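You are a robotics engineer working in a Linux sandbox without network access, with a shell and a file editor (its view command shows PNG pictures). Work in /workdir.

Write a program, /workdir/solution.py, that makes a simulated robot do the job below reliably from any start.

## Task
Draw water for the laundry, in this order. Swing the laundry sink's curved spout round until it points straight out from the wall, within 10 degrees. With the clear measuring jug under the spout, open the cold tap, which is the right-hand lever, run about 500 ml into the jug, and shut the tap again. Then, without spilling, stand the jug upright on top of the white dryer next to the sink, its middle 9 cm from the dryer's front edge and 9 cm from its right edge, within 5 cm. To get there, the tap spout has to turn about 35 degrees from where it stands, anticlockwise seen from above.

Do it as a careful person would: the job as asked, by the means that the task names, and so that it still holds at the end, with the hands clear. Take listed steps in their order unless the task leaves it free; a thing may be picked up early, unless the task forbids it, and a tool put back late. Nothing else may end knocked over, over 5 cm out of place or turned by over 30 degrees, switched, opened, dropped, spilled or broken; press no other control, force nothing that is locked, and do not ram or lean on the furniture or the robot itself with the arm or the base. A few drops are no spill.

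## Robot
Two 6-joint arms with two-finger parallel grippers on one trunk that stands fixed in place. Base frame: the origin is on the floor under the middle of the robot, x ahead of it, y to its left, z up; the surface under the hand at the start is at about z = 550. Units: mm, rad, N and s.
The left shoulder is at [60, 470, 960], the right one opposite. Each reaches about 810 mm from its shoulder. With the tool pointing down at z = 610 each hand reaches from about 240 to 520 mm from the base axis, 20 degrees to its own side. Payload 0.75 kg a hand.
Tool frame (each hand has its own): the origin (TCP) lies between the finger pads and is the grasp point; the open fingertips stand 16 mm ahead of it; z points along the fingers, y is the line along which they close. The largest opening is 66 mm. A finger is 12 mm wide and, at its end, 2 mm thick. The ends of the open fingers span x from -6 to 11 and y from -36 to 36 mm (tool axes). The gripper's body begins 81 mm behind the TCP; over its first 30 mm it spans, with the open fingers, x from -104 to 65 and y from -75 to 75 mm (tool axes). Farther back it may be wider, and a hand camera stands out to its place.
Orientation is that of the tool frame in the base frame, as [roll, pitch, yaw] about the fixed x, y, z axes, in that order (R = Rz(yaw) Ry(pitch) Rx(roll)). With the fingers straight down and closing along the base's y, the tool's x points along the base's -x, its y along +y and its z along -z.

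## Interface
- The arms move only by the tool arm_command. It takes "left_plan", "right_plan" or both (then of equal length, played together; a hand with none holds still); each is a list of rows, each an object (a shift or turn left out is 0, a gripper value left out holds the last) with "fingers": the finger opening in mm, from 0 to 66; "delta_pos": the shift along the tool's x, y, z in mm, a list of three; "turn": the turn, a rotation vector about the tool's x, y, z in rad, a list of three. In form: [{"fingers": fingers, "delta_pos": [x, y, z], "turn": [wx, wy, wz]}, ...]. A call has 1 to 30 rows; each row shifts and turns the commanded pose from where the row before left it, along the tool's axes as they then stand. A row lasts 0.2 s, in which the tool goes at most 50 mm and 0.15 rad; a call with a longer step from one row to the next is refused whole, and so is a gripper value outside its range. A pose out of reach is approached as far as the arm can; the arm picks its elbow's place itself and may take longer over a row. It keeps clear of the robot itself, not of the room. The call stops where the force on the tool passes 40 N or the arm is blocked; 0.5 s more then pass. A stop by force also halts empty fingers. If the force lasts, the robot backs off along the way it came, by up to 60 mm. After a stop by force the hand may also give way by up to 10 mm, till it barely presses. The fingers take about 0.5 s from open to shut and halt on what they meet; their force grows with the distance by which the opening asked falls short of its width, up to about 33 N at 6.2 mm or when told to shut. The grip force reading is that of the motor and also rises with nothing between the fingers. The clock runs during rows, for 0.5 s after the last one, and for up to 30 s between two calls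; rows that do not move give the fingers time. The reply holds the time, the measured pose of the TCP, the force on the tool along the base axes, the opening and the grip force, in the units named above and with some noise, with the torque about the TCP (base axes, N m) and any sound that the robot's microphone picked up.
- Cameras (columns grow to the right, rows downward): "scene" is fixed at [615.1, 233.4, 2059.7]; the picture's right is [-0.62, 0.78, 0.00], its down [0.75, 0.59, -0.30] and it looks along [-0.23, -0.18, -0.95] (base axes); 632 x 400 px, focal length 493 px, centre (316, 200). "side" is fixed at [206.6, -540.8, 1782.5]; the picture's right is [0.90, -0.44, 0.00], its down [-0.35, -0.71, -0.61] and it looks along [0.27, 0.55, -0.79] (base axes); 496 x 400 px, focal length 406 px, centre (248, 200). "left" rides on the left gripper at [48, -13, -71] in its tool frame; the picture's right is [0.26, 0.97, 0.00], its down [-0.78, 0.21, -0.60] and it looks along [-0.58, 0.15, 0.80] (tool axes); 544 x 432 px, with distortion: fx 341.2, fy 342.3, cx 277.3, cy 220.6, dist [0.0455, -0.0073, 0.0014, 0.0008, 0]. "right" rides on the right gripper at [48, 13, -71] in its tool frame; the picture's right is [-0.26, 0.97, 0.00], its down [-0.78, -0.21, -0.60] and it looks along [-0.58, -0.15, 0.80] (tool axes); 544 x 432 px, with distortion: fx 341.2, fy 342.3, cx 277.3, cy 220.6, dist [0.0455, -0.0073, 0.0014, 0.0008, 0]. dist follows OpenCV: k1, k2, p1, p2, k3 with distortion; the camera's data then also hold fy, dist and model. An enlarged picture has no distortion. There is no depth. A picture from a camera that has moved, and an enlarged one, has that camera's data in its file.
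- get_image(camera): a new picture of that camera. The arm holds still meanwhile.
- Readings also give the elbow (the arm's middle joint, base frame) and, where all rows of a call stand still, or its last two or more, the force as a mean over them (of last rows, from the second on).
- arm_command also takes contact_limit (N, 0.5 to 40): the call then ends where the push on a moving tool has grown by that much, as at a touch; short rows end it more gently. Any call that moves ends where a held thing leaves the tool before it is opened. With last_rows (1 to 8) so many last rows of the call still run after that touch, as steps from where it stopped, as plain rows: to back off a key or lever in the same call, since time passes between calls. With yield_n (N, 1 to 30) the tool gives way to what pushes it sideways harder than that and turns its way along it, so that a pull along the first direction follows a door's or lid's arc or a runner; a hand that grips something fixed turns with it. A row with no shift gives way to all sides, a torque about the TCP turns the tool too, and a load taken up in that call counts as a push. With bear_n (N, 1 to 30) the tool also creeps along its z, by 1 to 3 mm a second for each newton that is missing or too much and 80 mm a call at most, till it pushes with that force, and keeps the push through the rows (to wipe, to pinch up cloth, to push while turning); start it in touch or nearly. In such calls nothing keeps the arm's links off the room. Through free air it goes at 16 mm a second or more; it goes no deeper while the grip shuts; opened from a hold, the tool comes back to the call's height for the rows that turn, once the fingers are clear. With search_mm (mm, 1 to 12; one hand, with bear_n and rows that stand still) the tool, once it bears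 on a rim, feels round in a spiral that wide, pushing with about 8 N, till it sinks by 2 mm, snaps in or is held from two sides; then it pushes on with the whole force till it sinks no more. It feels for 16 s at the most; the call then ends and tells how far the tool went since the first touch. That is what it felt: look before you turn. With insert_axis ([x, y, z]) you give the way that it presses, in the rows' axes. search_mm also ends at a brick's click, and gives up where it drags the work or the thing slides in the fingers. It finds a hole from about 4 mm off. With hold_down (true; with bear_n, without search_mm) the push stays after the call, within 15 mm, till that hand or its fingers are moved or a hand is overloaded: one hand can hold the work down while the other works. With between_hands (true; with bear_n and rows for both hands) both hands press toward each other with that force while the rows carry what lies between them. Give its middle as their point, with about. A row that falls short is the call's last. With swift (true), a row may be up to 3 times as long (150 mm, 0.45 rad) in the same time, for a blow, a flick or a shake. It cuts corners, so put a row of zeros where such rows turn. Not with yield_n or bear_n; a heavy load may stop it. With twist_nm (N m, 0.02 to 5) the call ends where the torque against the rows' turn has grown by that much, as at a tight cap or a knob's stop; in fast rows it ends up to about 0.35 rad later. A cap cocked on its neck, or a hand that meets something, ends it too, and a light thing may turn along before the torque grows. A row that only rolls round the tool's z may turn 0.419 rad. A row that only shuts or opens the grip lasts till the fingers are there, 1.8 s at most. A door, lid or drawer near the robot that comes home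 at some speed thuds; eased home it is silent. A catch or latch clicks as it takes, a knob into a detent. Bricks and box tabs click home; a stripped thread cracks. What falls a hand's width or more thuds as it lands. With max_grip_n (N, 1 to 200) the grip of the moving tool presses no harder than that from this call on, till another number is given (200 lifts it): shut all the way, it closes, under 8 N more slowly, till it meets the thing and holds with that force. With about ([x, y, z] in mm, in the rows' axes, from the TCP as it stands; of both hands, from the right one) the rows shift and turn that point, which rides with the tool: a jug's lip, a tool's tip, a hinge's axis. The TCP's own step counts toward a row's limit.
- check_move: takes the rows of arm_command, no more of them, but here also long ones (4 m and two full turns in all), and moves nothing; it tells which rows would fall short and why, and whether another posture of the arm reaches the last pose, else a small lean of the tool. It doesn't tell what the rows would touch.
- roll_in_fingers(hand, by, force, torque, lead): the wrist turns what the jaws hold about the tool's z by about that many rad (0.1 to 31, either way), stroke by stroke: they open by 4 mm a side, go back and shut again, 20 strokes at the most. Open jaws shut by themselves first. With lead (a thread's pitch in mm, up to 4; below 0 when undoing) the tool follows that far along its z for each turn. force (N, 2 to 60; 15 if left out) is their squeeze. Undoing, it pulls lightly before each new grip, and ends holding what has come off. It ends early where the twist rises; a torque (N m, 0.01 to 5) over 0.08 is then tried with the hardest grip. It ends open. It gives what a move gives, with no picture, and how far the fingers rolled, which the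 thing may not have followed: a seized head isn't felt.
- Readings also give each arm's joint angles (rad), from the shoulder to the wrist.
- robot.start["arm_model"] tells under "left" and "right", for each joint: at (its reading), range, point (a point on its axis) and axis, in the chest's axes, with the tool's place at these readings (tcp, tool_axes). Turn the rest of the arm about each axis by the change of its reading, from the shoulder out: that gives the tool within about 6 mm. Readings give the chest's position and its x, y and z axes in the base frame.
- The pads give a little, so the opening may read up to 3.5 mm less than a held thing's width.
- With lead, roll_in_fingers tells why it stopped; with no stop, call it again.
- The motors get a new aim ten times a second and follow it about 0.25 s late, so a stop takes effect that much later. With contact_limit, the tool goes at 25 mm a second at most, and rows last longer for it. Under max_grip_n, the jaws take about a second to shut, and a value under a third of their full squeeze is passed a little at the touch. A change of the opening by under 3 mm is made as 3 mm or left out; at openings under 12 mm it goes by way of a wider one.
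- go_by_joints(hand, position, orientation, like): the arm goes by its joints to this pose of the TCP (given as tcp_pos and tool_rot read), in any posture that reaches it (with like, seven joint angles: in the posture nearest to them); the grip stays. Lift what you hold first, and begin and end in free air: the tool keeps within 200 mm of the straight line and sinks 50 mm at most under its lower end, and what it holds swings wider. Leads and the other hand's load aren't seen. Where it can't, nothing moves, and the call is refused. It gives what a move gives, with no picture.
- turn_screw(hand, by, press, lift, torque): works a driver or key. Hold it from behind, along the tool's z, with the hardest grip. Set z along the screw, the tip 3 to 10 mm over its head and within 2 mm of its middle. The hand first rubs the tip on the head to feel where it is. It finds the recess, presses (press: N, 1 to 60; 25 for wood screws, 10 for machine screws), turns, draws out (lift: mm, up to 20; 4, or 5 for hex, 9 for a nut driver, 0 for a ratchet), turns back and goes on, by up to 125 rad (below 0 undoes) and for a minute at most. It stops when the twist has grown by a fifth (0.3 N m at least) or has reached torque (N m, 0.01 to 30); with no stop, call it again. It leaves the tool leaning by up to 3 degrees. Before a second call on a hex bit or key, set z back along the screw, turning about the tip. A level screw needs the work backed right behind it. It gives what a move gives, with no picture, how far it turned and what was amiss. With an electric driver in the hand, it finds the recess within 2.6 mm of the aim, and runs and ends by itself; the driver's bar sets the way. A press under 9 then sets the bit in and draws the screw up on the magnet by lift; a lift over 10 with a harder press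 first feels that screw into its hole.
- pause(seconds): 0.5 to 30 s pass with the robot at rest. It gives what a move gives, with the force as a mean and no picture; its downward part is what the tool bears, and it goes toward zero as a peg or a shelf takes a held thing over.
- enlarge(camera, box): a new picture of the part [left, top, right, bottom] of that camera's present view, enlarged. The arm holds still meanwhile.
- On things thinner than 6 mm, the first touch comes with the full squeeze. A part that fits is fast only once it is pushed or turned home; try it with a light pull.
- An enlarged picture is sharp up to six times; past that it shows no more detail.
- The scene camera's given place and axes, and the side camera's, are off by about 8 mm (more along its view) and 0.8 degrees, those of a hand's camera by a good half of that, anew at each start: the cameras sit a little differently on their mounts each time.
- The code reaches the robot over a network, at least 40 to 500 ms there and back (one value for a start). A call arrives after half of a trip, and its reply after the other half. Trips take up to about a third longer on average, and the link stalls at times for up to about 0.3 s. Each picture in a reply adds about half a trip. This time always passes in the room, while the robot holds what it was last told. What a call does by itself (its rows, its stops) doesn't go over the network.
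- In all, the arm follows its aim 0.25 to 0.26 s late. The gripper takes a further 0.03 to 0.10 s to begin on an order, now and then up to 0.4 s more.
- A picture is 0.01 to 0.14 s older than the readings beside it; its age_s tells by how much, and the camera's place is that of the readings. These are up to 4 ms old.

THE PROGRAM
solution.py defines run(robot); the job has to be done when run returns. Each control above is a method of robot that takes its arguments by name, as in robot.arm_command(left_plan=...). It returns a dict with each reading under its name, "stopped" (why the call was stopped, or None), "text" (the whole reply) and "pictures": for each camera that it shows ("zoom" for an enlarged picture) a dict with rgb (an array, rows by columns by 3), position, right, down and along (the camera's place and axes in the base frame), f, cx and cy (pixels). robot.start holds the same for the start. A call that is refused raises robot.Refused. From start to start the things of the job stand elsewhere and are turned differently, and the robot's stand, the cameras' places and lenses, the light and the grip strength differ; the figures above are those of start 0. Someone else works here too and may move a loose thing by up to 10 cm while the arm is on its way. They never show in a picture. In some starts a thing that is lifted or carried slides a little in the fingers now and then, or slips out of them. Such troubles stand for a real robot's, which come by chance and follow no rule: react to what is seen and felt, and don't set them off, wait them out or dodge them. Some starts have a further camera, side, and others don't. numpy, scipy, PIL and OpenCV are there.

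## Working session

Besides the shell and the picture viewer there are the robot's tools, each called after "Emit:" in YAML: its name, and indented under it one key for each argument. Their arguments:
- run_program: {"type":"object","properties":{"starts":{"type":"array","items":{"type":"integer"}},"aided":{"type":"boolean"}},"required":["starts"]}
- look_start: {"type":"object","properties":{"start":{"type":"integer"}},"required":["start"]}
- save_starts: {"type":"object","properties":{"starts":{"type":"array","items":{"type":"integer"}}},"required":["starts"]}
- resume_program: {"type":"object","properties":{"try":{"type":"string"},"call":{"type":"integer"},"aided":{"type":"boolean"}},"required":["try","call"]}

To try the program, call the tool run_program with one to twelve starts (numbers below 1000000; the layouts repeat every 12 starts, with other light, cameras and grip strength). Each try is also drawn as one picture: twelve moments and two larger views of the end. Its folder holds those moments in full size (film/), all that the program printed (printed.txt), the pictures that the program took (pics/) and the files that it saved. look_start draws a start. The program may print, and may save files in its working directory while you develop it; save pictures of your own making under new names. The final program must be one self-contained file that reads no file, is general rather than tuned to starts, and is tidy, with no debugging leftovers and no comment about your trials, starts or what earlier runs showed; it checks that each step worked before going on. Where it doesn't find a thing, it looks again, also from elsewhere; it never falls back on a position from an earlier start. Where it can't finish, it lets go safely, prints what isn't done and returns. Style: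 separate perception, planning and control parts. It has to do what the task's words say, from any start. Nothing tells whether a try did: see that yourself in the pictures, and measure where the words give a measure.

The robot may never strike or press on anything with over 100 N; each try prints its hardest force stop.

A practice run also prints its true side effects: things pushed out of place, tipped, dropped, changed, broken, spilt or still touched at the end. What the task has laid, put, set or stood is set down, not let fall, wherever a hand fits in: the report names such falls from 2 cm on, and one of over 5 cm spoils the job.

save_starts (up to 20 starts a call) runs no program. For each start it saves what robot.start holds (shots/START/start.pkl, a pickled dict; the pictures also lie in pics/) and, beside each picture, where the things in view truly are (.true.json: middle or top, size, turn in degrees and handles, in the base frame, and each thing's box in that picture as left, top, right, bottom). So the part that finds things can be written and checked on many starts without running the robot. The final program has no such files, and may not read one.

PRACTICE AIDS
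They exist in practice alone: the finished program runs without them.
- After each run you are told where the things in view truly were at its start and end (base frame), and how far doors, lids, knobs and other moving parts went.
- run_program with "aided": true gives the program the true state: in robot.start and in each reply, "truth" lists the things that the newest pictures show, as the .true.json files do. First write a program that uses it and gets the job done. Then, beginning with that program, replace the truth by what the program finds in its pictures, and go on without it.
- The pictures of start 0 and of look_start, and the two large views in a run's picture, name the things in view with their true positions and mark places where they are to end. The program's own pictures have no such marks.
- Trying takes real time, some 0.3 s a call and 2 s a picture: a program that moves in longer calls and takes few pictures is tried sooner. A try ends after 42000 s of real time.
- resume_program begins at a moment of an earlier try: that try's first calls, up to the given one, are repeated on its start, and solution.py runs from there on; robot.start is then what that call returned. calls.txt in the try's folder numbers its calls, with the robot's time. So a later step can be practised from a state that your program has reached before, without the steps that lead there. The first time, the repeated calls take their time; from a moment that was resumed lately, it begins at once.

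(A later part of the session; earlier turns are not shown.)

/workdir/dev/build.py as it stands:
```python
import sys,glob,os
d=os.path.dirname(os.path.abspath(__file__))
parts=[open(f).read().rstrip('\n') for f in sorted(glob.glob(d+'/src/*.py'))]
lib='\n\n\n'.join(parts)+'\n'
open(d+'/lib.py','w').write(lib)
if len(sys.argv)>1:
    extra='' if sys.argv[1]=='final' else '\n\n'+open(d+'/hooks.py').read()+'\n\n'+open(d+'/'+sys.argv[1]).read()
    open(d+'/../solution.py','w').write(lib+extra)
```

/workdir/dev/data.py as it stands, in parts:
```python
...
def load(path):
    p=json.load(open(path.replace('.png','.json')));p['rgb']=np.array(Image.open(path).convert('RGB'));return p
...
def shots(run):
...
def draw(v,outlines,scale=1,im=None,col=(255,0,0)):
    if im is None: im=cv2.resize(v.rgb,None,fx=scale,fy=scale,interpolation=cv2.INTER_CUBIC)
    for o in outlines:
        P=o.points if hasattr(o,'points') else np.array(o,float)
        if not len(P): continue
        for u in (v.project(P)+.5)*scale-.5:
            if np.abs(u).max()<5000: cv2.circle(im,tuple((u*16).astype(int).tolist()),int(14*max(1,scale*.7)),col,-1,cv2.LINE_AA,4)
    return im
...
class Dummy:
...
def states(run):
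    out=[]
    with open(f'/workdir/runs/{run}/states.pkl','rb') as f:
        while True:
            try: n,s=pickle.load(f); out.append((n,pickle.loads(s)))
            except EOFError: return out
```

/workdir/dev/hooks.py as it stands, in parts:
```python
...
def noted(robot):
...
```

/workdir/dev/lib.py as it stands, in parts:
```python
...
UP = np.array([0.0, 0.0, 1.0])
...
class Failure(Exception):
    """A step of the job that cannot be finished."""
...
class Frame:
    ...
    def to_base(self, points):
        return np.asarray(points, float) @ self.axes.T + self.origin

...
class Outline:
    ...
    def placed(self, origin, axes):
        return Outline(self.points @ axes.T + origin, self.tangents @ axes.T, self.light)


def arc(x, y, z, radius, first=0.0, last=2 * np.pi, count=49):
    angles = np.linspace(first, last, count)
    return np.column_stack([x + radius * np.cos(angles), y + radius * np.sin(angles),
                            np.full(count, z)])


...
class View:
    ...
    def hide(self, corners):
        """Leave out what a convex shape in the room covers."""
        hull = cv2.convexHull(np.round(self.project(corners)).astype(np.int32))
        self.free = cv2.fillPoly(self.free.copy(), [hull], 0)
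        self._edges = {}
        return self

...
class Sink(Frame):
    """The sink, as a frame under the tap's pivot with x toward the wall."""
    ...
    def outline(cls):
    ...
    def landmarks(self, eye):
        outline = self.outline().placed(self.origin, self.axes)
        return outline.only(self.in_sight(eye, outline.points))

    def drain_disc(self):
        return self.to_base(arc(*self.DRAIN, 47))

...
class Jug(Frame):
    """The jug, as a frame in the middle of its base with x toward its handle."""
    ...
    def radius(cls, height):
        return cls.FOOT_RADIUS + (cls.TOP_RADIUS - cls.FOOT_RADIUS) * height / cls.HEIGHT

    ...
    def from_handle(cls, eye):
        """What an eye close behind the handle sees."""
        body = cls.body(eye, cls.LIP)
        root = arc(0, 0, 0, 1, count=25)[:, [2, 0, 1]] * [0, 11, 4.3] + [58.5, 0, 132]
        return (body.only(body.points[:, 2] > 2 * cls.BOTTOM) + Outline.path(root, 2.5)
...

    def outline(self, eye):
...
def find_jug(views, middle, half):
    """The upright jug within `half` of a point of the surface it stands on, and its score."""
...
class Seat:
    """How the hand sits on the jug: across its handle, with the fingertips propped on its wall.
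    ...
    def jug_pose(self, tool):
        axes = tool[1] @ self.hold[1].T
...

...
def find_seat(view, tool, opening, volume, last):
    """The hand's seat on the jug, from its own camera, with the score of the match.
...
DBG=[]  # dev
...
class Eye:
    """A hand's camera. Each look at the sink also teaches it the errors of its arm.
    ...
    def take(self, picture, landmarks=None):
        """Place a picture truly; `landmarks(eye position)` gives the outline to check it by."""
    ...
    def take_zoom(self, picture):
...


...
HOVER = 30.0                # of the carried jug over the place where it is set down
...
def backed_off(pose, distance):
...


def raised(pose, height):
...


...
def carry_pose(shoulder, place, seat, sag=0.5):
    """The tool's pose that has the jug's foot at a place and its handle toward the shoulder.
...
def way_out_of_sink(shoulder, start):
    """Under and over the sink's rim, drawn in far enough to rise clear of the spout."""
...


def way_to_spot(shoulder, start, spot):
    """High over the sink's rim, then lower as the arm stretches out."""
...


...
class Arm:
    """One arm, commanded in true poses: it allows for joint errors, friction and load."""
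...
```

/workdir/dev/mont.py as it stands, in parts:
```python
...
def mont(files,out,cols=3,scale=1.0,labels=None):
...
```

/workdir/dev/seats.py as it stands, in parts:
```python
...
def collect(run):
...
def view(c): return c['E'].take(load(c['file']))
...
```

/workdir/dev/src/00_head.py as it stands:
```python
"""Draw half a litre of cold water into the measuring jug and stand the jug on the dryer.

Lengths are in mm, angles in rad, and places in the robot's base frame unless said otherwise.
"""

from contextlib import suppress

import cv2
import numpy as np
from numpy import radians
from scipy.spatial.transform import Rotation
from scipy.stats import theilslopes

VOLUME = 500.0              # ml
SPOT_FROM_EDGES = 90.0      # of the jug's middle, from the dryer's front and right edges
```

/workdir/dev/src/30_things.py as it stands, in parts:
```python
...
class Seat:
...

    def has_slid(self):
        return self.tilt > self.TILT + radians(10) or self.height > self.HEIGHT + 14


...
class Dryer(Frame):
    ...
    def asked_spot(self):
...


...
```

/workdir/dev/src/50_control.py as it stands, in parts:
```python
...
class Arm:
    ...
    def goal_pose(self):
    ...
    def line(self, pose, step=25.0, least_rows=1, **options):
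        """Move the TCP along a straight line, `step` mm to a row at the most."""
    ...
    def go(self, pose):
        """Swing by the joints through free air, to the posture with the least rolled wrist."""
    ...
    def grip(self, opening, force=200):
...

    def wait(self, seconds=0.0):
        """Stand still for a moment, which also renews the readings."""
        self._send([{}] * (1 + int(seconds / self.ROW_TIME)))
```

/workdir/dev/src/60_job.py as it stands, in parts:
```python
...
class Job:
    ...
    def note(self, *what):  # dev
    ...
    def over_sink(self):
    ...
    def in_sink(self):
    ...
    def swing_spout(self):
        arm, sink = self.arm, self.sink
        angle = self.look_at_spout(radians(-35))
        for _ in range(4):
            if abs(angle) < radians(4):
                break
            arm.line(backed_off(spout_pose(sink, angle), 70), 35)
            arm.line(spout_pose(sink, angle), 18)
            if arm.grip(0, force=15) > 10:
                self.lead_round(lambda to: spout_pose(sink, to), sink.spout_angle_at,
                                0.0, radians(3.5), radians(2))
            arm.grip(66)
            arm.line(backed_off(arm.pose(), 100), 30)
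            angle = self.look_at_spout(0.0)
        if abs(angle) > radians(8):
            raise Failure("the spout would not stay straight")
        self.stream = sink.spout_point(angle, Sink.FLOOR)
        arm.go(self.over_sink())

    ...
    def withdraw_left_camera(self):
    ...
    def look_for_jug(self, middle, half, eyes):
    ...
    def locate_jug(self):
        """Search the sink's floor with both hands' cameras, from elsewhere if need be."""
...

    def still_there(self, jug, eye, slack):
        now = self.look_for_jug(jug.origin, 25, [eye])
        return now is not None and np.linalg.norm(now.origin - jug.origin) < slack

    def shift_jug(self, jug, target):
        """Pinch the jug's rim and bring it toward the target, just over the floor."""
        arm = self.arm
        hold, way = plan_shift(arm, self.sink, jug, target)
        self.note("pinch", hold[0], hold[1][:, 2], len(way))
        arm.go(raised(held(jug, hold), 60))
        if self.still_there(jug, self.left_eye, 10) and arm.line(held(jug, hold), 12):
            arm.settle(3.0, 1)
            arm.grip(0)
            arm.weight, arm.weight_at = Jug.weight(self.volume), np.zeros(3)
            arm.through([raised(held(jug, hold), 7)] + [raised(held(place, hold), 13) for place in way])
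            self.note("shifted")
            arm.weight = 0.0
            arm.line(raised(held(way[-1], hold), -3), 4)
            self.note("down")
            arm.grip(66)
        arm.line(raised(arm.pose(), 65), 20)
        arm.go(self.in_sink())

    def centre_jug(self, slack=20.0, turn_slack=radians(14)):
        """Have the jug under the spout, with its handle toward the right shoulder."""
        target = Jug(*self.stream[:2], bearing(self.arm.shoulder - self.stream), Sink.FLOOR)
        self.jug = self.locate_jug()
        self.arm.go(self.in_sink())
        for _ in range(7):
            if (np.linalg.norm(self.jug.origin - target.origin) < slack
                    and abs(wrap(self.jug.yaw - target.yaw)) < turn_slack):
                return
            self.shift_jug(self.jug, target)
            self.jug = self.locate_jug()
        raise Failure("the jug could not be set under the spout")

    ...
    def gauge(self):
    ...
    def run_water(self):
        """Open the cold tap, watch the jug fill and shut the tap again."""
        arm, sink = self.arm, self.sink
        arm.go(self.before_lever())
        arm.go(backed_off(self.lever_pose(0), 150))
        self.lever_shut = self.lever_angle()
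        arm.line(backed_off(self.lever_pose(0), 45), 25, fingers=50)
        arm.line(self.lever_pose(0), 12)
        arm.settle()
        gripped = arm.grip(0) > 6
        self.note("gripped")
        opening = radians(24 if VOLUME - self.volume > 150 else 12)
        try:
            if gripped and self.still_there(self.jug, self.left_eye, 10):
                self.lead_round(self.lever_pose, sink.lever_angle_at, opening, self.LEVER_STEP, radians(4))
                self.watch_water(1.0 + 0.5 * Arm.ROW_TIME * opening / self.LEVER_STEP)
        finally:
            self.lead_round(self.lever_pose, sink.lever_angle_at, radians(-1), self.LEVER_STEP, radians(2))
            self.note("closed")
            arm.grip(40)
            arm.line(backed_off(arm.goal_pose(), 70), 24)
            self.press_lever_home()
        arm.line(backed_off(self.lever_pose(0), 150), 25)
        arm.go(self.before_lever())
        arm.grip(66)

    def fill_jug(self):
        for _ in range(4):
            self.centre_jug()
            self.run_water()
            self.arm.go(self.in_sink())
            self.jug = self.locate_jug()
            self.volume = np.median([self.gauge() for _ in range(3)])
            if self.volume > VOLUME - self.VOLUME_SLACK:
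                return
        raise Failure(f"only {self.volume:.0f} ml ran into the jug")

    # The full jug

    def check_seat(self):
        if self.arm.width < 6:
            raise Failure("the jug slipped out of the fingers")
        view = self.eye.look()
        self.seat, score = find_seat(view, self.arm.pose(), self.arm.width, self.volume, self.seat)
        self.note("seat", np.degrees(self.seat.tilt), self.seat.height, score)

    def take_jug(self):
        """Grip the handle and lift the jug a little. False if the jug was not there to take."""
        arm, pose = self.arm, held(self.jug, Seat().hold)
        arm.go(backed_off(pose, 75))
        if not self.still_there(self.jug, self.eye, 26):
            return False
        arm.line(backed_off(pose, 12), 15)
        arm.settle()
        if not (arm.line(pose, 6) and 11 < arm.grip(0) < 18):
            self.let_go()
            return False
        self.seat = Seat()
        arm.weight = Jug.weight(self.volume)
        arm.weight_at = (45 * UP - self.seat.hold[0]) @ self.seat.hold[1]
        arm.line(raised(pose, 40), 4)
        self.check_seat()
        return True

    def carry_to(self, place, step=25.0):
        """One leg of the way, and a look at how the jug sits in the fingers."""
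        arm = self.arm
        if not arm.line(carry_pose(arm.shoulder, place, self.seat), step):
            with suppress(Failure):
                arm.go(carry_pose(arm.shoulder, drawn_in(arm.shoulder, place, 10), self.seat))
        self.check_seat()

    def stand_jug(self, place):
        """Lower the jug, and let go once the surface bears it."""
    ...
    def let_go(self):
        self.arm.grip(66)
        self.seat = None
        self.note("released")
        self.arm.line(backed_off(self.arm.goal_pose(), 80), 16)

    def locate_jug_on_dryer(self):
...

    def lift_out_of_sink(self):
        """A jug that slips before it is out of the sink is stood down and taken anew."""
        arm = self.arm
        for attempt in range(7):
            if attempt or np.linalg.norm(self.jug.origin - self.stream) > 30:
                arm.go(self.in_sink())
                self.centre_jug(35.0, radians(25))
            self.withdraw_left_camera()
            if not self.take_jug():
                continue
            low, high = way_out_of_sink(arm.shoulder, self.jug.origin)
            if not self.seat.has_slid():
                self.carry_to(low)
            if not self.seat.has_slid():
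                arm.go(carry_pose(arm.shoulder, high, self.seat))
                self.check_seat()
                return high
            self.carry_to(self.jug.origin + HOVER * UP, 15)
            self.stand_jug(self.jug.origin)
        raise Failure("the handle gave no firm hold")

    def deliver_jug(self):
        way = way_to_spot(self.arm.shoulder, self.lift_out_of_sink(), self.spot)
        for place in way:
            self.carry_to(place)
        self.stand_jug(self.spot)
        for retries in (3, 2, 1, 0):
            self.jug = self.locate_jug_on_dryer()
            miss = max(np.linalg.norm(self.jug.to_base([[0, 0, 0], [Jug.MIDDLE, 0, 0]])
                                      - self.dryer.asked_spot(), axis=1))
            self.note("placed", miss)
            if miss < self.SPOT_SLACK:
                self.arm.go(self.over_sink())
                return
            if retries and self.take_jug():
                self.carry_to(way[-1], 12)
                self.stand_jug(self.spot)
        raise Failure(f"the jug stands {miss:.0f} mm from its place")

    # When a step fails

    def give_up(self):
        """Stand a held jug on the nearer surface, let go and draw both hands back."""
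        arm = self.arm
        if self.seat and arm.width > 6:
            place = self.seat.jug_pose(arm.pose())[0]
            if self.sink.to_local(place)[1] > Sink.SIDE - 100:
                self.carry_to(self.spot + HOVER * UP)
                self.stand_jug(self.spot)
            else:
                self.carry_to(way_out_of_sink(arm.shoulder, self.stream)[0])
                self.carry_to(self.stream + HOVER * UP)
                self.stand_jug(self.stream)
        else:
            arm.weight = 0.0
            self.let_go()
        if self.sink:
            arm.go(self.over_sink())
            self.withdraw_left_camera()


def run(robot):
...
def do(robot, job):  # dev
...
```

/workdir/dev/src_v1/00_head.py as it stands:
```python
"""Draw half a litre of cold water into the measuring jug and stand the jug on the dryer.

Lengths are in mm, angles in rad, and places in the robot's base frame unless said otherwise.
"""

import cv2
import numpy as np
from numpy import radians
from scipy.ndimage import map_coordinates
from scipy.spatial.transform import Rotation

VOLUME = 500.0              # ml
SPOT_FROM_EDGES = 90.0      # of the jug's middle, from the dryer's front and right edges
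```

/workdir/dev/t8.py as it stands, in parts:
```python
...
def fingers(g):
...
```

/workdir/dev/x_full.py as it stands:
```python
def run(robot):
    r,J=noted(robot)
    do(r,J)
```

```bash
cd /workdir; python3 dev/brief.py 024; sed -n '/deliver_jug/,$p' runs/024_start7/notes.txt | cut -c1-200 | head -60
```

```text
024_start11 153.3s sink:scene/0.69 dryer:-545.,382.4,0.44,90.,90. spout:-34.00/0.83 spout:2.00/0.74 left:0.72 left:0.62 j.54(3,0,-1) j.64(3,1,-1) PINCH j.70(3,1,-1) j.56(3,1,1) j.66(4,1,1) L-0.60@0.96[0.0] j.71(4,2,0) flow:22.21/0.98 L-0.20@0.96[0.8] PRESSED L-1.60@0.95[-0.0] PRESSED L-1.20@0.95[-0.0] j.51(4,1,1) j.61(4,1,1) j.46(12,0,-1) S45/81.38[45,t1] S44/82.40[46,t1] S45/81.45[46,t1] S44/83.31[46,t1] S45/82.42[46,t2] S45/82.34[46,t1] lower(t1,z854) rest(t1,z849) released(t0,z850) j.42(5,4,14) placed:7.31 | water [18, 48] [429, 437, 510, 510, 505]
024_start13 194.4s sink:scene/0.70 dryer:-547.,382.4,0.47,77.9,72.1 spout:-34.00/0.84 spout:2.00/0.75 left:0.70 left:0.57 j.53(-0,0,-1) j.64(0,0,0) PINCH j.55(0,1,-1) j.59(3,2,1) j.70(3,2,0) PINCH j.10(45,-39,-77) j.51(2,2,1) j.58(3,1,1) PINCH j.48(2,2,1) j.58(4,1,0) j.65(4,1,0) L-0.20@0.93[0.0] j.64(3,1,0) flow:21.29/0.80 L1.20@0.93[1.8] PRESSED L-1.20@0.93[-0.0] PRESSED L-0.80@0.93[-0.0] j.50(4,0,0) j.60(4,1,0) j.51(12,3,0) S44/83.45[46,t1] S46/84.47[46,t1] S46/84.35[46,t1] S46/84.36[46,t1] S44/84.37[46,t1] S44/83.43[46,t3] lower(t2,z849) rest(t0,z850) released(t0,z850) j.46(4,4,14) placed:30.29 | water [26, 48] [403, 446, 505, 505, 505]
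024_start2 164.7s sink:scene/0.74 dryer:-545.,382.4,0.53,90.,90. spout:-35.00/0.84 spout:2.00/0.71 left:0.73 left:0.62 j.56(3,0,0) j.67(3,0,0) PINCH j.71(3,0,-1) j.57(2,1,1) j.64(2,1,1) L-0.40@0.96[0.0] j.71(5,-0,0) flow:22.70/0.07 L1.80@0.96[2.4] PRESSED L-0.60@0.95[-0.0] PRESSED L-0.80@0.95[-0.0] j.52(2,1,1) j.61(3,0,1) j.43(1,3,1) S44/82.48[45,t1] S45/83.50[45,t1] S45/83.34[45,t0] S45/83.40[45,t1] S44/83.43[46,t1] S46/82.32[46,t1] lower(t0,z854) rest(t1,z849) released(t0,z850) j.40(6,4,14) placed:10.19 | water [33, 62] [420, 437, 497, 497, 497]
024_start4 151.8s sink:scene/0.72 dryer:-545.,382.4,0.51,86.,89.9 spout:-35.50/0.77 spout:1.50/0.62 left:0.71 left:0.60 j.49(3,-1,0) j.58(3,-0,0) PINCH j.69(4,1,0) j.53(2,1,0) j.60(3,1,0) L-1.20@0.97[0.0] j.71(3,2,0) flow:22.40/0.79 L-2.40@0.96[-0.0] PRESSED L-2.60@0.96[-0.0] j.48(3,1,0) j.56(3,1,0) j.43(7,2,0) S44/86.40[45,t1] S46/87.41[45,t1] S45/85.29[45,t0] S46/86.30[45,t1] S42/88.33[46,t0] S41/88.36[45,t3] lower(t4,z852) rest(t0,z850) released(t0,z850) j.37(4,3,14) placed:9.71 | water [0, 48] [412, 441, 505, 501, 501]
024_start5 177.2s sink:scene/0.65 dryer:-545.,382.4,0.51,90.,90. spout:-33.00/0.77 spout:-1.00/0.60 left:0.74 left:0.63 j.55(3,-0,-1) j.65(3,-0,-1) PINCH j.16(-7,-28,-33) j.62(4,0,1) j.70(5,0,0) PINCH j.70(4,1,0) j.59(4,1,0) j.66(4,1,1) L0.00@0.96[0.0] j.75(5,1,-1) flow:21.41/0.86 L1.80@0.96[2.0] PRESSED L-0.20@0.94[-0.0] PRESSED L-0.20@0.94[-0.0] j.53(4,1,0) j.62(4,1,0) j.44(26,15,22) S45/78.23[46,t1] S46/76.22[46,t1] S45/78.22[45,t1] S45/78.15[46,t1] S45/78.22[46,t1] S49/86.16[45,t1] lower(t1,z869) rest(t2,z848) rest(t2,z848) rest(t3,z847) released(t0,z850) j.40(4,3,14) placed:8.25 | water [18, 37] [399, 424, 492, 497, 497]
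024_start7 242.5s sink:scene/0.63 dryer:-545.,382.4,0.50,90.,90. spout:-37.50/0.83 spout:2.00/0.71 left:0.72 left:0.63 j.57(3,-0,0) j.66(3,0,0) PINCH j.72(3,0,-1) j.62(3,2,1) j.69(3,2,1) L0.00@0.97[0.0] j.77(4,2,0) flow:19.22/0.75 L1.60@0.98[1.8] PRESSED L-0.40@0.97[0.4] PRESSED L-0.80@0.97[-0.0] j.57(3,2,1) j.64(3,2,1) j.38(22,21,21) left:0.64 left:0.62 j.57(3,2,1) j.65(4,2,1) j.39(25,24,23) left:0.68 left:0.61 j.58(4,2,1) j.66(4,2,1) j.37(27,26,24) left:0.68 left:0.59 j.58(3,2,1) j.64(4,2,1) j.38(25,25,23) left:0.67 left:0.61 j.57(3,2,1) j.65(4,2,1) j.39(32,28,23) left:0.69 left:0.62 j.58(4,2,2) j.65(4,2,1) j.39(28,28,25) left:0.61 left:0.57 j.58(3,2,1) j.64(4,2,1) j.35(27,27,25) released(t0,z550) | water [0, 37] [395, 416, 492, 497, 492]
118.1 #122 deliver_jug | e=[-0.9 -0.1 -1.4] F=[4. 1. 6.] w=66.1 q=[25, 17, 109, -5, 55, 2]
129.0 #127 jug [-175.    15.1] yaw -130 0.38 true [-197.2   -5.5] yaw -151 tilt 0
134.6 #130 left 0.64
136.4 #132 left 0.62
136.4 #135 jug [-194.1   -3.6] yaw -150 0.57 true [-197.2   -5.5] yaw -151 tilt 0
136.4 #138 jug [-193.4   -3.9] yaw -150 0.65 true [-197.2   -5.5] yaw -151 tilt 0
147.5 #144 jug [-172.6   18.4] yaw -128 0.39 true [-197.2   -5.5] yaw -151 tilt 0
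153.1 #147 left 0.68
155.0 #149 left 0.61
155.0 #152 jug [-193.6   -3.7] yaw -150 0.58 true [-197.2   -5.5] yaw -151 tilt 0
155.0 #155 jug [-193.5   -3.9] yaw -150 0.66 true [-197.2   -5.5] yaw -151 tilt 0
166.2 #161 jug [-170.6   21. ] yaw -127 0.37 true [-197.2   -5.5] yaw -151 tilt 0
171.8 #164 left 0.68
173.7 #166 left 0.59
173.7 #169 jug [-193.9   -3.4] yaw -150 0.58 true [-197.2   -5.5] yaw -151 tilt 0
173.7 #172 jug [-193.4   -3.9] yaw -150 0.64 true [-197.2   -5.5] yaw -151 tilt 0
184.8 #178 jug [-172.6   19.5] yaw -128 0.38 true [-197.2   -5.5] yaw -151 tilt 0
190.3 #181 left 0.67
192.1 #183 left 0.61
192.1 #186 jug [-194.1   -3.6] yaw -150 0.57 true [-197.2   -5.5] yaw -151 tilt 0
192.1 #189 jug [-193.4   -3.7] yaw -150 0.65 true [-197.2   -5.5] yaw -151 tilt 0
203.3 #195 jug [-165.3   22.7] yaw -128 0.39 true [-197.2   -5.5] yaw -151 tilt 0
208.9 #198 left 0.69
210.7 #200 left 0.62
210.7 #203 jug [-193.3   -3.4] yaw -149 0.58 true [-197.2   -5.5] yaw -151 tilt 0
210.7 #206 jug [-193.    -3.8] yaw -150 0.65 true [-197.2   -5.5] yaw -151 tilt 0
221.8 #212 jug [-169.3   22.7] yaw -126 0.39 true [-197.2   -5.5] yaw -151 tilt 0
227.3 #215 left 0.61
229.2 #217 left 0.57
229.2 #220 jug [-194.1   -3.4] yaw -150 0.58 true [-197.2   -5.5] yaw -151 tilt 0
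229.2 #223 jug [-193.1   -4. ] yaw -150 0.64 true [-197.2   -5.5] yaw -151 tilt 0
240.4 #229 jug [-169.9   21.9] yaw -126 0.35 true [-197.2   -5.5] yaw -151 tilt 0
242.5 #230 released tilt 0 seat 44.7 foot 550.0 tool 44.4 | e=[-2.  -0.5 -2.3] F=[4. 2. 4.] w=66.1 q=[15, 46, 122, -27, -32, 9]
```

```bash
cd /workdir/dev; cat data.py mont.py vis.py | head -90; ls ../runs/024_start7/pics | sed -n '100,130p'
```

```text
import sys,pickle,glob,json,os
sys.path.insert(0,'/workdir/dev')
from lib import *
from PIL import Image
from mont import mont
np.set_printoptions(precision=1,suppress=True,linewidth=200)
def load(path):
    p=json.load(open(path.replace('.png','.json')));p['rgb']=np.array(Image.open(path).convert('RGB'));return p
def readlog(run):
    out=[]
    with open(run+'/log.pkl','rb') as f:
        while True:
            try: out.append(pickle.load(f))
            except EOFError: return out
def shots(run):
    "(tag, camera, picture, last readings, truth) for each picture of a run"
    log=readlog(run);files=sorted(f for f in glob.glob(run+'/pics/*.png') if not os.path.basename(f).startswith('000'));last=log[0][4];T={};i=0;out=[]
    for n,tag,name,k,r in log:
        for t in r.get('truth',[]): T[t['name']]=t
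        if 'clock' in r and 'right_joint angles' in r: last=r
        if name in('get_image','enlarge'):
            out.append(dict(tag=tag,cam=k['camera'],zoom=name=='enlarge',file=files[i],read=last,truth=dict(T),n=n));i+=1
    return log[0][4],out
def draw(v,outlines,scale=1,im=None,col=(255,0,0)):
    if im is None: im=cv2.resize(v.rgb,None,fx=scale,fy=scale,interpolation=cv2.INTER_CUBIC)
    for o in outlines:
        P=o.points if hasattr(o,'points') else np.array(o,float)
        if not len(P): continue
        for u in (v.project(P)+.5)*scale-.5:
            if np.abs(u).max()<5000: cv2.circle(im,tuple((u*16).astype(int).tolist()),int(14*max(1,scale*.7)),col,-1,cv2.LINE_AA,4)
    return im
def tjug(T):
    t=T['measuring jug']; y=radians(t['yaw']); return Frame(t['centre'][0]-13.5*np.cos(y),t['centre'][1]-13.5*np.sin(y),y)
def tsink(T): return Frame(797,T['tap spout']['pivot'][1])
class Dummy:
    def __init__(s,st): s.start=st
def replay(run,true_sink=False,verbose=False):
    "calibrated views of a logged run"
    st,S=shots(run);r=Dummy(st);A={h:Arm(r,h) for h in('left','right')};E={h:Eye(r,A[h]) for h in A};T=tsink(S[-1]['truth'])
    sink=Sink(*T.vector()) if true_sink else find_sink(load(run+'/pics/000_scene.png'))[0]
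    for h in A: E[h].find_fingers(load(run+f'/pics/000_{h}.png'))
    for s in S:
        h=s['cam']
        if h not in A: continue
        A[h]._note(s['read']);p=load(s['file'])
        if s['zoom']: s['view']=E[h].take_zoom(p)
        else:
            before=A[h].pose()[0];s['view']=E[h].take(p,sink.landmarks);s['jump']=A[h].pose()[0]-before
            if verbose: print(s['tag'],'match %.2f'%s['view'].match,'jump',s['jump'],'res',E[h].residue[:3],np.degrees(E[h].residue[3:]))
        s['pose']=A[h].pose()
    return sink,S,E
def states(run):
    out=[]
    with open(f'/workdir/runs/{run}/states.pkl','rb') as f:
        while True:
            try: n,s=pickle.load(f); out.append((n,pickle.loads(s)))
            except EOFError: return out
import sys
from PIL import Image,ImageDraw
def mont(files,out,cols=3,scale=1.0,labels=None):
    ims=[Image.open(f).convert('RGB') if isinstance(f,str) else Image.fromarray(f) for f in files]
    ims=[i.resize((int(i.width*scale),int(i.height*scale)),Image.LANCZOS) for i in ims]
    w=max(i.width for i in ims);h=max(i.height for i in ims)
    rows=(len(ims)+cols-1)//cols
    M=Image.new('RGB',(w*cols,h*rows))
    for k,i in enumerate(ims):
        M.paste(i,((k%cols)*w,(k//cols)*h))
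        l=labels[k] if labels else (files[k] if isinstance(files[k],str) else str(k))
        ImageDraw.Draw(M).text(((k%cols)*w+3,(k//cols)*h+3),str(l)[-45:],fill=(255,0,0))
    M.save(out)
if __name__=='__main__':
    mont(sys.argv[4:],sys.argv[1],int(sys.argv[2]),float(sys.argv[3]))
import numpy as np, cv2, json
from scipy.ndimage import map_coordinates
from scipy.optimize import least_squares
from kin import rv,lg,unit,Rz
import cam as C
from PIL import Image
class View:
    def __init__(s,p):
        if isinstance(p,str): p=C.load(p)
        s.pos=np.array(p['position'],float);s.R=C.Rm(p);s.f=np.array([p['f'],p.get('fy',p['f'])]);s.c=np.array([p['cx'],p['cy']])-0.5
        rgb=np.asarray(p['rgb'])
        if 'dist' in p:
            K=np.array([[s.f[0],0,s.c[0]],[0,s.f[1],s.c[1]],[0,0,1]])
            m=cv2.initUndistortRectifyMap(K,np.array(p['dist'],float),None,K,rgb.shape[1::-1],cv2.CV_32FC1)
            rgb=cv2.remap(rgb,*m,cv2.INTER_CUBIC,borderMode=cv2.BORDER_REPLICATE)
        s.rgb=rgb;s.g=rgb.astype(np.float32).mean(2);s.d=np.zeros(6)
    def pose(s,d=None):
        d=s.d if d is None else d
121_zoom.png
127_zoom.json
127_zoom.png
133_right.json
133_right.png
134_zoom.json
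134_zoom.png
135_zoom.json
135_zoom.png
136_right.json
136_right.png
137_zoom.json
137_zoom.png
138_zoom.json
138_zoom.png
139_zoom.json
139_zoom.png
140_zoom.json
140_zoom.png
141_zoom.json
141_zoom.png
146_right.json
146_right.png
147_zoom.json
147_zoom.png
151_left.json
151_left.png
153_left.json
153_left.png
154_right.json
154_right.png
```

```bash
cd /workdir/dev; cat > t26.py <<'E'
from data import *
ims=[];labs=[]
for run,n in(('024_start7',127),('024_start5',None),('024_start2',None)):
    st,S=shots('/workdir/runs/'+run); ST={}
    for k,s in states(run): ST[k]=s
    if n is None:
        L=open(f'/workdir/runs/{run}/notes.txt').read().split('deliver_jug')[1].split('\n')[1]; n=int(L.split()[1][1:])
    r=Dummy(st);A=Arm(r,'right');E=Eye(r,A);state=ST[n];A.__dict__.update(state['arm']);E.__dict__.update(state['eye'])
    s0=[s for s in S if s['n']==n-1][0]; s1=[s for s in S if s['n']==n][0]
    res=E.residue.copy(); v=E.take(load(s0['file'])); print(run,'res',res[:3],np.degrees(res[3:]))
    j=state['job']['jug']; jug=Jug(j[2][0],j[2][1],j[3],j[2][2]); k=state['job']['sink']; sink=Sink(k[2][0],k[2][1],k[3])
    ims.append(draw(v,[jug.outline(v.position),sink.landmarks(v.position)])); labs.append(run)
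    z=E.take_zoom(load(s1['file'])); f,sc=find_jug([z.hide(sink.drain_disc())],jug.origin,25)
    im=draw(z,[jug.outline(z.position)]); ims.append(draw(z,[f.outline(z.position)],im=im,col=(0,255,0))); labs.append(f'{sc:.2f} {f.origin-jug.origin}')
mont(ims,'m.png',2,0.9,labs)
E
python3 t26.py
```

```text
024_start7 res [0. 0. 0.] [0. 0. 0.]
024_start5 res [0. 0. 0.] [0. 0. 0.]
024_start2 res [0. 0. 0.] [0. 0. 0.]
```

View /workdir/dev/m.png

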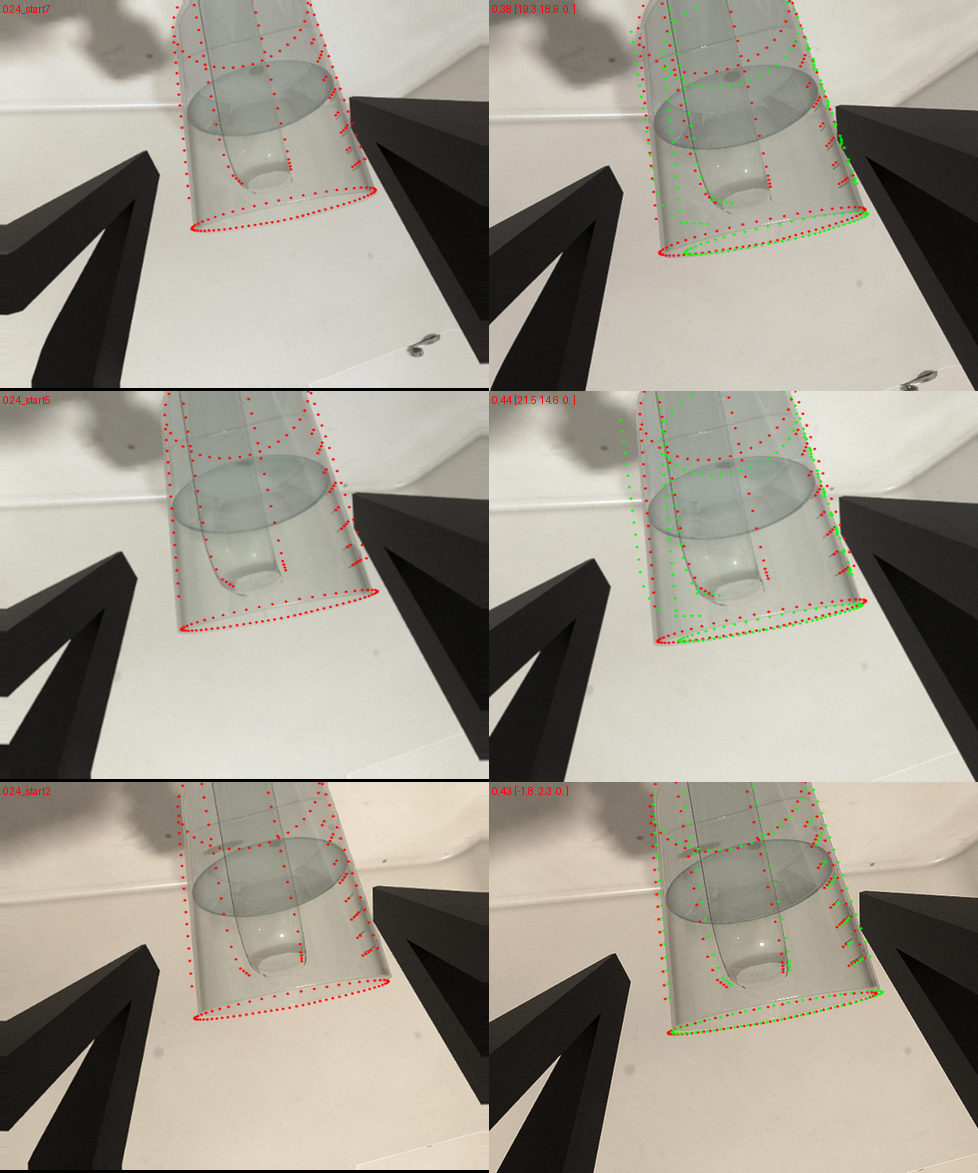

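```bash
cd /workdir/dev; python3 - <<'E'
p='src/60_job.py'; s=open(p).read()
s=s.replace('''    def still_there(self, jug, eye, slack):
        now = self.look_for_jug(jug.origin, 25, [eye])
        return now is not None and np.linalg.norm(now.origin - jug.origin) < slack
''','''    def jug_still_there(self):
        """A last look, with the right hand already close by."""
        now = self.look_for_jug(self.jug.origin, 25, [self.left_eye])
        return now is not None and np.linalg.norm(now.origin - self.jug.origin) < 10
''')
s=s.replace('''    def shift_jug(self, jug, target):
        """Pinch the jug's rim and bring it toward the target, just over the floor."""
        arm = self.arm
''','''    def shift_jug(self, target):
        """Pinch the jug's rim and bring it toward the target, just over the floor."""
        arm, jug = self.arm, self.jug
''')
s=s.replace("self.still_there(jug, self.left_eye, 10)","self.jug_still_there()").replace("self.shift_jug(self.jug, target)","self.shift_jug(target)")
s=s.replace("self.still_there(self.jug, self.left_eye, 10)","self.jug_still_there()")
s=s.replace("        if not self.still_there(self.jug, self.eye, 26):\n","        if self.left_posted and not self.jug_still_there():\n")
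s=s.replace('''        self.seat = Seat()
        arm.weight = Jug''','''        self.withdraw_left_camera()
        self.seat = Seat()
        arm.weight = Jug''')
s=s.replace('''            self.withdraw_left_camera()
            if not self.take_jug():''','''            if not self.take_jug():''')
open(p,'w').write(s)
E
python3 build.py x_full.py; cat > t27.py <<'E'
from seats import *
ims=[];labs=[]
for run,idx in[a.split(':') for a in sys.argv[1:]]:
    C=collect(run); last=Seat()
    for i,c in enumerate(C):
        v=view(c); last,sc=find_seat(v,c['tool'],c['width'],c['volume'],last)
        if str(i) in idx.split(','):
            f=max(DBG,key=lambda x:x[0])[1]; o,ax=Seat(*f).jug_pose(c['tool']); body=Jug.from_handle((v.position-o)@ax).placed(o,ax)
            level=np.interp(c['volume'],Jug.VOLUMES,Jug.SCALE); w=arc(0,0,0,Jug.radius(level)-Jug.WALL)+o+level*ax[:,2]
            ims.append(draw(v,[body,w])); labs.append(f"{run[4:]} {i} true {c['true']} {np.degrees(f[0]):.0f}/{f[1]:.0f} {sc:.2f}"); print(labs[-1],f[2:4],np.degrees(f[4:]))
mont(ims,'m.png',2,0.9,labs)
E
python3 t27.py 024_start5:0,3,5 024_start2:3
```

```text
start5 0 true 45.6 45/78 0.23 [ 1.2 -2.2] [-0.1  1.9]
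start5 3 true 45.7 45/78 0.15 [ 1.5 -0.5] [-0.5 -0.1]
start5 5 true 45.3 49/86 0.16 [ 1.2 -1.3] [1.  1.5]
start2 3 true 45.1 45/83 0.40 [-0.2  0.2] [ 0.3 -1. ]
```

View /workdir/dev/m.png

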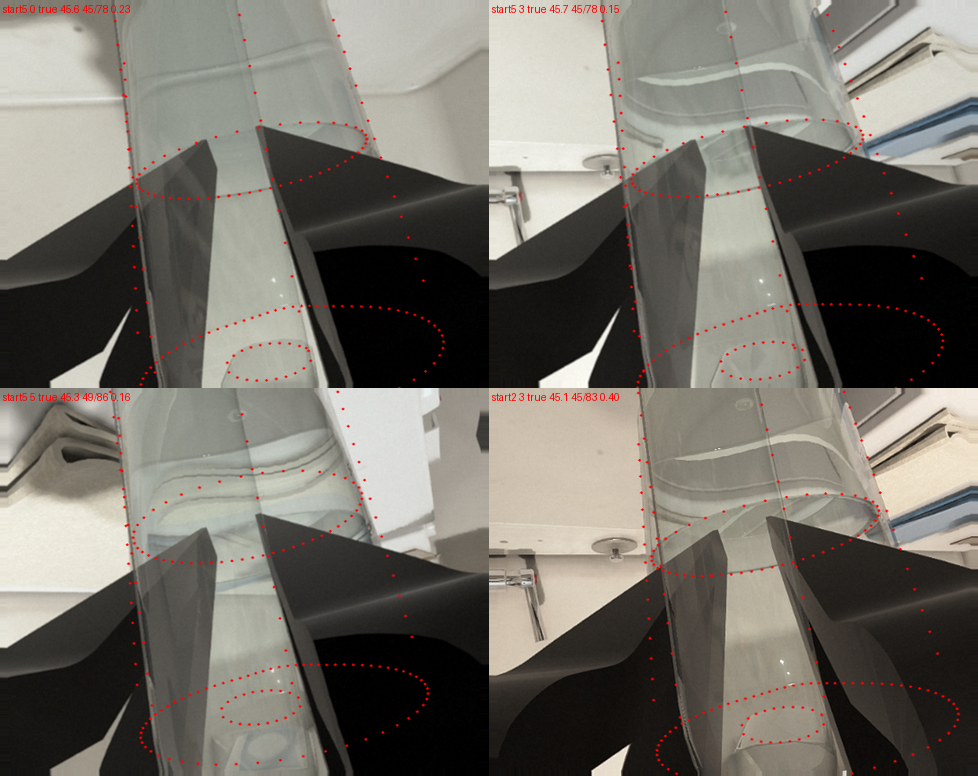

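```bash
cd /workdir; cat runs/*/printed.txt | grep -a STOP | sed -E 's/STOP [0-9]+ [a-z_]* ?//; s/row [0-9]+/row N/; s/at [0-9]+ N/at X N/' | cut -c1-170 | sort | uniq -c | sort -rn | head; python3 - <<'E'
import pickle,glob,re,collections
c=collections.Counter()
for f in glob.glob('/workdir/runs/*/log.pkl'):
    with open(f,'rb') as h:
        while True:
            try: n,tag,name,k,r=pickle.load(h)
            except Exception: break
            for l in r.get('text','').split('\n'):
                if re.search('sound|slid|slip|left the|heard|thud|microph',l): c[re.sub(r'[\d.]+','#',l)[:200]]+=1
for k,v in c.most_common(20): print(v,k)
E
```

```text
     28 stopped in row N (right hand): the force on the tool passed its limit at X N (the readings are from after the stop); the commanded pose is now the measured one
      3 STOP stopped in row N (right hand): the force on the tool passed its limit at X N (the readings are from after the stop); the commanded pose is now the measured one
```

```bash
cd /workdir/dev; python3 - <<'E'
p='src/60_job.py'; s=open(p).read()
def rep(a,b,n=1):
    global s
    assert s.count(a)>=1,a
    s=s.replace(a,b)
rep('''    def fill_jug(self):
        for _ in range(4):
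            self.centre_jug()
            self.run_water()
            self.arm.go(self.in_sink())
            self.jug = self.locate_jug()
            self.volume = np.median([self.gauge() for _ in range(3)])
            if self.volume > VOLUME - self.VOLUME_SLACK:
                return
        raise Failure(f"only {self.volume:.0f} ml ran into the jug")
''','''    def measure_water(self):
        self.arm.go(self.in_sink())
        self.jug = self.locate_jug()
        self.volume = np.median([self.gauge() for _ in range(3)])

    def fill_jug(self):
        for _ in range(4):
            if self.volume < VOLUME - self.VOLUME_SLACK:
                self.centre_jug()
                self.run_water()
                self.measure_water()
        if self.volume < VOLUME - self.VOLUME_SLACK:
            raise Failure(f"only {self.volume:.0f} ml ran into the jug")
        if self.volume > VOLUME + 2 * self.VOLUME_SLACK:
            print(f"Not as asked: {self.volume:.0f} ml ran into the jug.")
''')
rep('''    def check_seat(self):
        if self.arm.width < 6:
''','''    @contextmanager
    def minding_slips(self):
        """If the jug leaves the fingers, open the hand and go on to look for it."""
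        try:
            yield
        except Failure:
            if self.arm.is_holding() or self.seat is None:
                raise
            print("The jug slipped out of the fingers.")
            self.let_go()

    def check_seat(self):
        if not self.arm.is_holding():
''')
rep('''        if not arm.line(carry_pose(arm.shoulder, place, self.seat), step):
''','''        if not arm.line(carry_pose(arm.shoulder, place, self.seat), step) and arm.is_holding():
''')
rep('''        self.arm.grip(66)
        self.seat = None
''','''        self.seat, self.arm.weight = None, 0.0
        self.arm.grip(66)
''')
a=s.index("    def lift_out_of_sink"); b=s.index("    # When a step fails")
s=s[:a]+'''    def lift_out_of_sink(self):
        """A jug that slides or slips before it is out of the sink is taken anew."""
        arm = self.arm
        for attempt in range(6):
            if attempt or np.linalg.norm(self.jug.origin - self.stream) > 30:
                self.measure_water()
                self.fill_jug()
                self.centre_jug(35.0, radians(25))
            low, high = way_out_of_sink(arm.shoulder, self.jug.origin)
            allowed_slide = 14.0 * (1 + attempt)
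            with self.minding_slips():
                if not self.take_jug():
                    continue
                if self.seat.slide() < allowed_slide:
                    self.carry_to(low)
                if self.seat.slide() < allowed_slide:
                    arm.go(carry_pose(arm.shoulder, high, self.seat))
                    self.check_seat()
                    return high
                self.carry_to(self.jug.origin + HOVER * UP, 15)
                self.stand_jug(self.jug.origin)
        raise Failure("the handle gave no firm hold")

    def deliver_jug(self):
        way = way_to_spot(self.arm.shoulder, self.lift_out_of_sink(), self.spot)
        with self.minding_slips():
            for place in way:
                self.carry_to(place)
            self.stand_jug(self.spot)
        for retries in (3, 2, 1, 0):
            self.jug = self.locate_jug_on_dryer()
            miss = max(np.linalg.norm(self.jug.to_base([[0, 0, 0], [Jug.MIDDLE, 0, 0]])
                                      - self.dryer.asked_spot(), axis=1))
            self.note("placed", miss)
            if miss < self.SPOT_SLACK:
                self.arm.go(self.over_sink())
                return
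            with self.minding_slips():
                if retries and self.take_jug():
                    self.carry_to(way[-1], 12)
                    self.stand_jug(self.spot)
        raise Failure(f"the jug stands {miss:.0f} mm from its place")

'''+s[b:]
rep("        if self.seat and arm.width > 6:","        if self.seat and arm.is_holding():")
rep('''            arm.weight = 0.0
            self.let_go()
''','''            self.let_go()
''')
rep('''        gripped = arm.grip(0) > 6
''','''        arm.grip(0)
''')
rep("if gripped and self.jug_still_there","if arm.is_holding() and self.jug_still_there")
rep('''            if arm.grip(0, force=15) > 10:
''','''            arm.grip(0, force=15)
            if arm.is_holding():
''')
open(p,'w').write(s)
p='src/50_control.py'; s=open(p).read()
rep('''    def wait(self''','''    def is_holding(self):
        """Whether the shut fingers have a handle, a lever or a pipe between them."""
        return self.width > 6

    def wait(self''')
open(p,'w').write(s)
p='src/30_things.py'; s=open(p).read()
rep('''    def has_slid(self):
        return self.tilt > self.TILT + radians(10) or self.height > self.HEIGHT + 14
''','''    def slide(self):
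        """How far the jug has moved in the fingers from a fresh grip."""
        return max(80 * (self.tilt - self.TILT), self.height - self.HEIGHT)
''')
open(p,'w').write(s)
p='src/00_head.py'; s=open(p).read()
rep("from contextlib import suppress","from contextlib import contextmanager, suppress")
open(p,'w').write(s)
E
cat > x_fault.py <<'E'
def run(robot):
    """faults chosen by the start's tap place and jug yaw"""
    r,J=noted(robot)
    fault=open('/workdir/dev/fault.txt').read().split()
    y=round(robot.start['right_tcp_pos'][1]); print('fault',fault)
    count={}
    def nth(k): count[k]=count.get(k,0)+1; return count[k]
    if 'short' in fault:
        ww=J.watch_water
        def w(lead): return ww(lead+(5 if nth('w')==1 else 0))
        J.watch_water=w
    cs=J.check_seat
    def c():
        n=nth('s')
        if 'drop' in fault and n==1:
            J.arm.line(raised(J.arm.goal_pose(),-25),5); J.arm.grip(30); J.arm.line(backed_off(J.arm.goal_pose(),65)); J.arm.grip(0)
        cs()
        if 'slid' in fault and n==3:
            J.seat.slide=lambda:50
    J.check_seat=c
    if 'off' in fault:
        sj=J.stand_jug
        def s(place):
            if place[2]>800 and nth('o')==1:
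                place=place+[-10,-50,0]; J.carry_to(place+HOVER*UP,12)
            sj(place)
        J.stand_jug=s
    do(r,J)
E
echo "short drop slid off" > fault.txt; python3 build.py x_fault.py; python3 -c "import lib"
```

```text
(no output)
```

Emit:
run_program:
  starts: [7,9]
  aided: true

```text
start 7: the program crashed; ended at 0 s after 0 calls; force stops 0; side effects: none; picture: runs/025_start7/film.png
truly, at the start (base frame, mm): tap spout middle [733.0, -225.0, 1130.0], turned to -35.0 degrees (shut 0.0, open 60.0); measuring jug middle [576.0, -316.0, 622.0], turned 179.0 degrees; tumble dryer top top [535.0, 410.0, 850.0], turned -90.0 degrees; hand towel middle [552.0, 549.0, 861.0], its own corners [[401.0, 650.0, 853.0], [399.0, 643.0, 859.0], [396.0, 635.0, 864.0], [415.0, 649.0, 870.0]], 26% lying open; tumble dryer program dial middle [236.0, 415.0, 776.0], turned to 0.0 degrees (shut 0.0, open 315.0); tumble dryer water tank middle [318.0, 598.0, 768.0], slid to 0.0 (shut 0.0, open 200.0)
truly, at the end (base frame, mm): tap spout middle [733.0, -225.0, 1130.0], turned to -35.0 degrees (shut 0.0, open 60.0); measuring jug middle [576.0, -316.0, 622.0], turned 179.0 degrees; tumble dryer top top [535.0, 410.0, 850.0], turned -90.0 degrees; hand towel middle [552.0, 549.0, 861.0], its own corners [[401.0, 650.0, 853.0], [399.0, 643.0, 859.0], [396.0, 635.0, 864.0], [415.0, 649.0, 870.0]], 26% lying open; tumble dryer program dial middle [236.0, 415.0, 776.0], turned to 0.0 degrees (shut 0.0, open 315.0); tumble dryer water tank middle [318.0, 598.0, 768.0], slid to 0.0 (shut 0.0, open 200.0)
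truly, parts that move: tap spout turns from 0 (shut) to 60 (open) degrees: -35 at the start, -35 to -35 on the way, -35 at the end; tumble dryer program dial turns from 0 (shut) to 315 (open) degrees: 0 at the start, 0 to 0 on the way, 0 at the end; tumble dryer water tank slides from 0 (shut) to 200 (open) mm: 0 at the start, 0 to 0 on the way, 0 at the end
fault ['short', 'drop', 'slid', 'off']
Traceback (most recent call last):
  File "solution.py", line 1699, in run
    do(r,J)
    ~~^^^^^
  File "solution.py", line 1598, in do
    job.note(step.__name__)
    ~~~~~~~~^^^^^^^^^^^^^^^
  File "solution.py", line 1657, in note
    with open('states.pkl','ab') as f: _pickle.dump((r.n-1,snapshot(J)),f)
                                                           ~~~~~~~~^^^
  File "solution.py", line 1638, in snapshot
    return _pickle.dumps(dict(job={k:plain(v) for k,v in d(J,('robot','arm','left','eye','left_eye','note','dials')).items() if not isinstance(v,(View,Arm,Eye)) and not hasattr(v,'robot')},
           ~~~~~~~~~~~~~^^^^^^^^^^^^^^^^^^^^^^^^^^^^^^^^^^^^^^^^^^^^^^^^^^^^^^^^^^^^^^^^^^^^^^^^^^^^^^^^^^^^^^^^^^^^^^^^^^^^^^^^^^^^^^^^^^^^^^^^^^^^^^^^^^^^^^^^^^^^^^^^^^^^^^^^^^^^^^^^^^^^^
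AttributeError: Can't get local object 'run.<locals>.w'

start 9: the program crashed; ended at 0 s after 0 calls; force stops 0; side effects: none; picture: runs/025_start9/film.png
truly, at the start (base frame, mm): tap spout middle [733.0, -275.0, 1130.0], turned to -35.0 degrees (shut 0.0, open 60.0); measuring jug middle [533.0, -298.0, 622.0], turned -3.0 degrees; tumble dryer top top [535.0, 360.0, 850.0], turned -90.0 degrees; hand towel middle [552.0, 498.0, 861.0], its own corners [[401.0, 600.0, 853.0], [399.0, 593.0, 859.0], [396.0, 585.0, 864.0], [415.0, 599.0, 870.0]], 26% lying open; tumble dryer water tank middle [318.0, 548.0, 768.0], slid to 0.0 (shut 0.0, open 200.0); tumble dryer program dial middle [236.0, 365.0, 776.0], turned to 0.0 degrees (shut 0.0, open 315.0)
truly, at the end (base frame, mm): tap spout middle [733.0, -275.0, 1130.0], turned to -35.0 degrees (shut 0.0, open 60.0); measuring jug middle [533.0, -298.0, 622.0], turned -3.0 degrees; tumble dryer top top [535.0, 360.0, 850.0], turned -90.0 degrees; hand towel middle [552.0, 498.0, 861.0], its own corners [[401.0, 600.0, 853.0], [399.0, 593.0, 859.0], [396.0, 585.0, 864.0], [415.0, 599.0, 870.0]], 26% lying open; tumble dryer water tank middle [318.0, 548.0, 768.0], slid to 0.0 (shut 0.0, open 200.0); tumble dryer program dial middle [236.0, 365.0, 776.0], turned to 0.0 degrees (shut 0.0, open 315.0)
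truly, parts that move: tap spout turns from 0 (shut) to 60 (open) degrees: -35 at the start, -35 to -35 on the way, -35 at the end; tumble dryer water tank slides from 0 (shut) to 200 (open) mm: 0 at the start, 0 to 0 on the way, 0 at the end; tumble dryer program dial turns from 0 (shut) to 315 (open) degrees: 0 at the start, 0 to 0 on the way, 0 at the end
fault ['short', 'drop', 'slid', 'off']
Traceback (most recent call last):
  File "solution.py", line 1699, in run
    do(r,J)
    ~~^^^^^
  File "solution.py", line 1598, in do
    job.note(step.__name__)
    ~~~~~~~~^^^^^^^^^^^^^^^
  File "solution.py", line 1657, in note
    with open('states.pkl','ab') as f: _pickle.dump((r.n-1,snapshot(J)),f)
                                                           ~~~~~~~~^^^
  File "solution.py", line 1638, in snapshot
    return _pickle.dumps(dict(job={k:plain(v) for k,v in d(J,('robot','arm','left','eye','left_eye','note','dials')).items() if not isinstance(v,(View,Arm,Eye)) and not hasattr(v,'robot')},
           ~~~~~~~~~~~~~^^^^^^^^^^^^^^^^^^^^^^^^^^^^^^^^^^^^^^^^^^^^^^^^^^^^^^^^^^^^^^^^^^^^^^^^^^^^^^^^^^^^^^^^^^^^^^^^^^^^^^^^^^^^^^^^^^^^^^^^^^^^^^^^^^^^^^^^^^^^^^^^^^^^^^^^^^^^^^^^^^^^^
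AttributeError: Can't get local object 'run.<locals>.w'
```

```bash
cd /workdir/dev; sed -i "s/if not isinstance(v,(View,Arm,Eye)) and not hasattr(v,'robot')/if not isinstance(v,(View,Arm,Eye)) and not hasattr(v,'robot') and not callable(v)/" hooks.py; python3 build.py x_fault.py; python3 -c "import lib"
```

```text
(no output)
```

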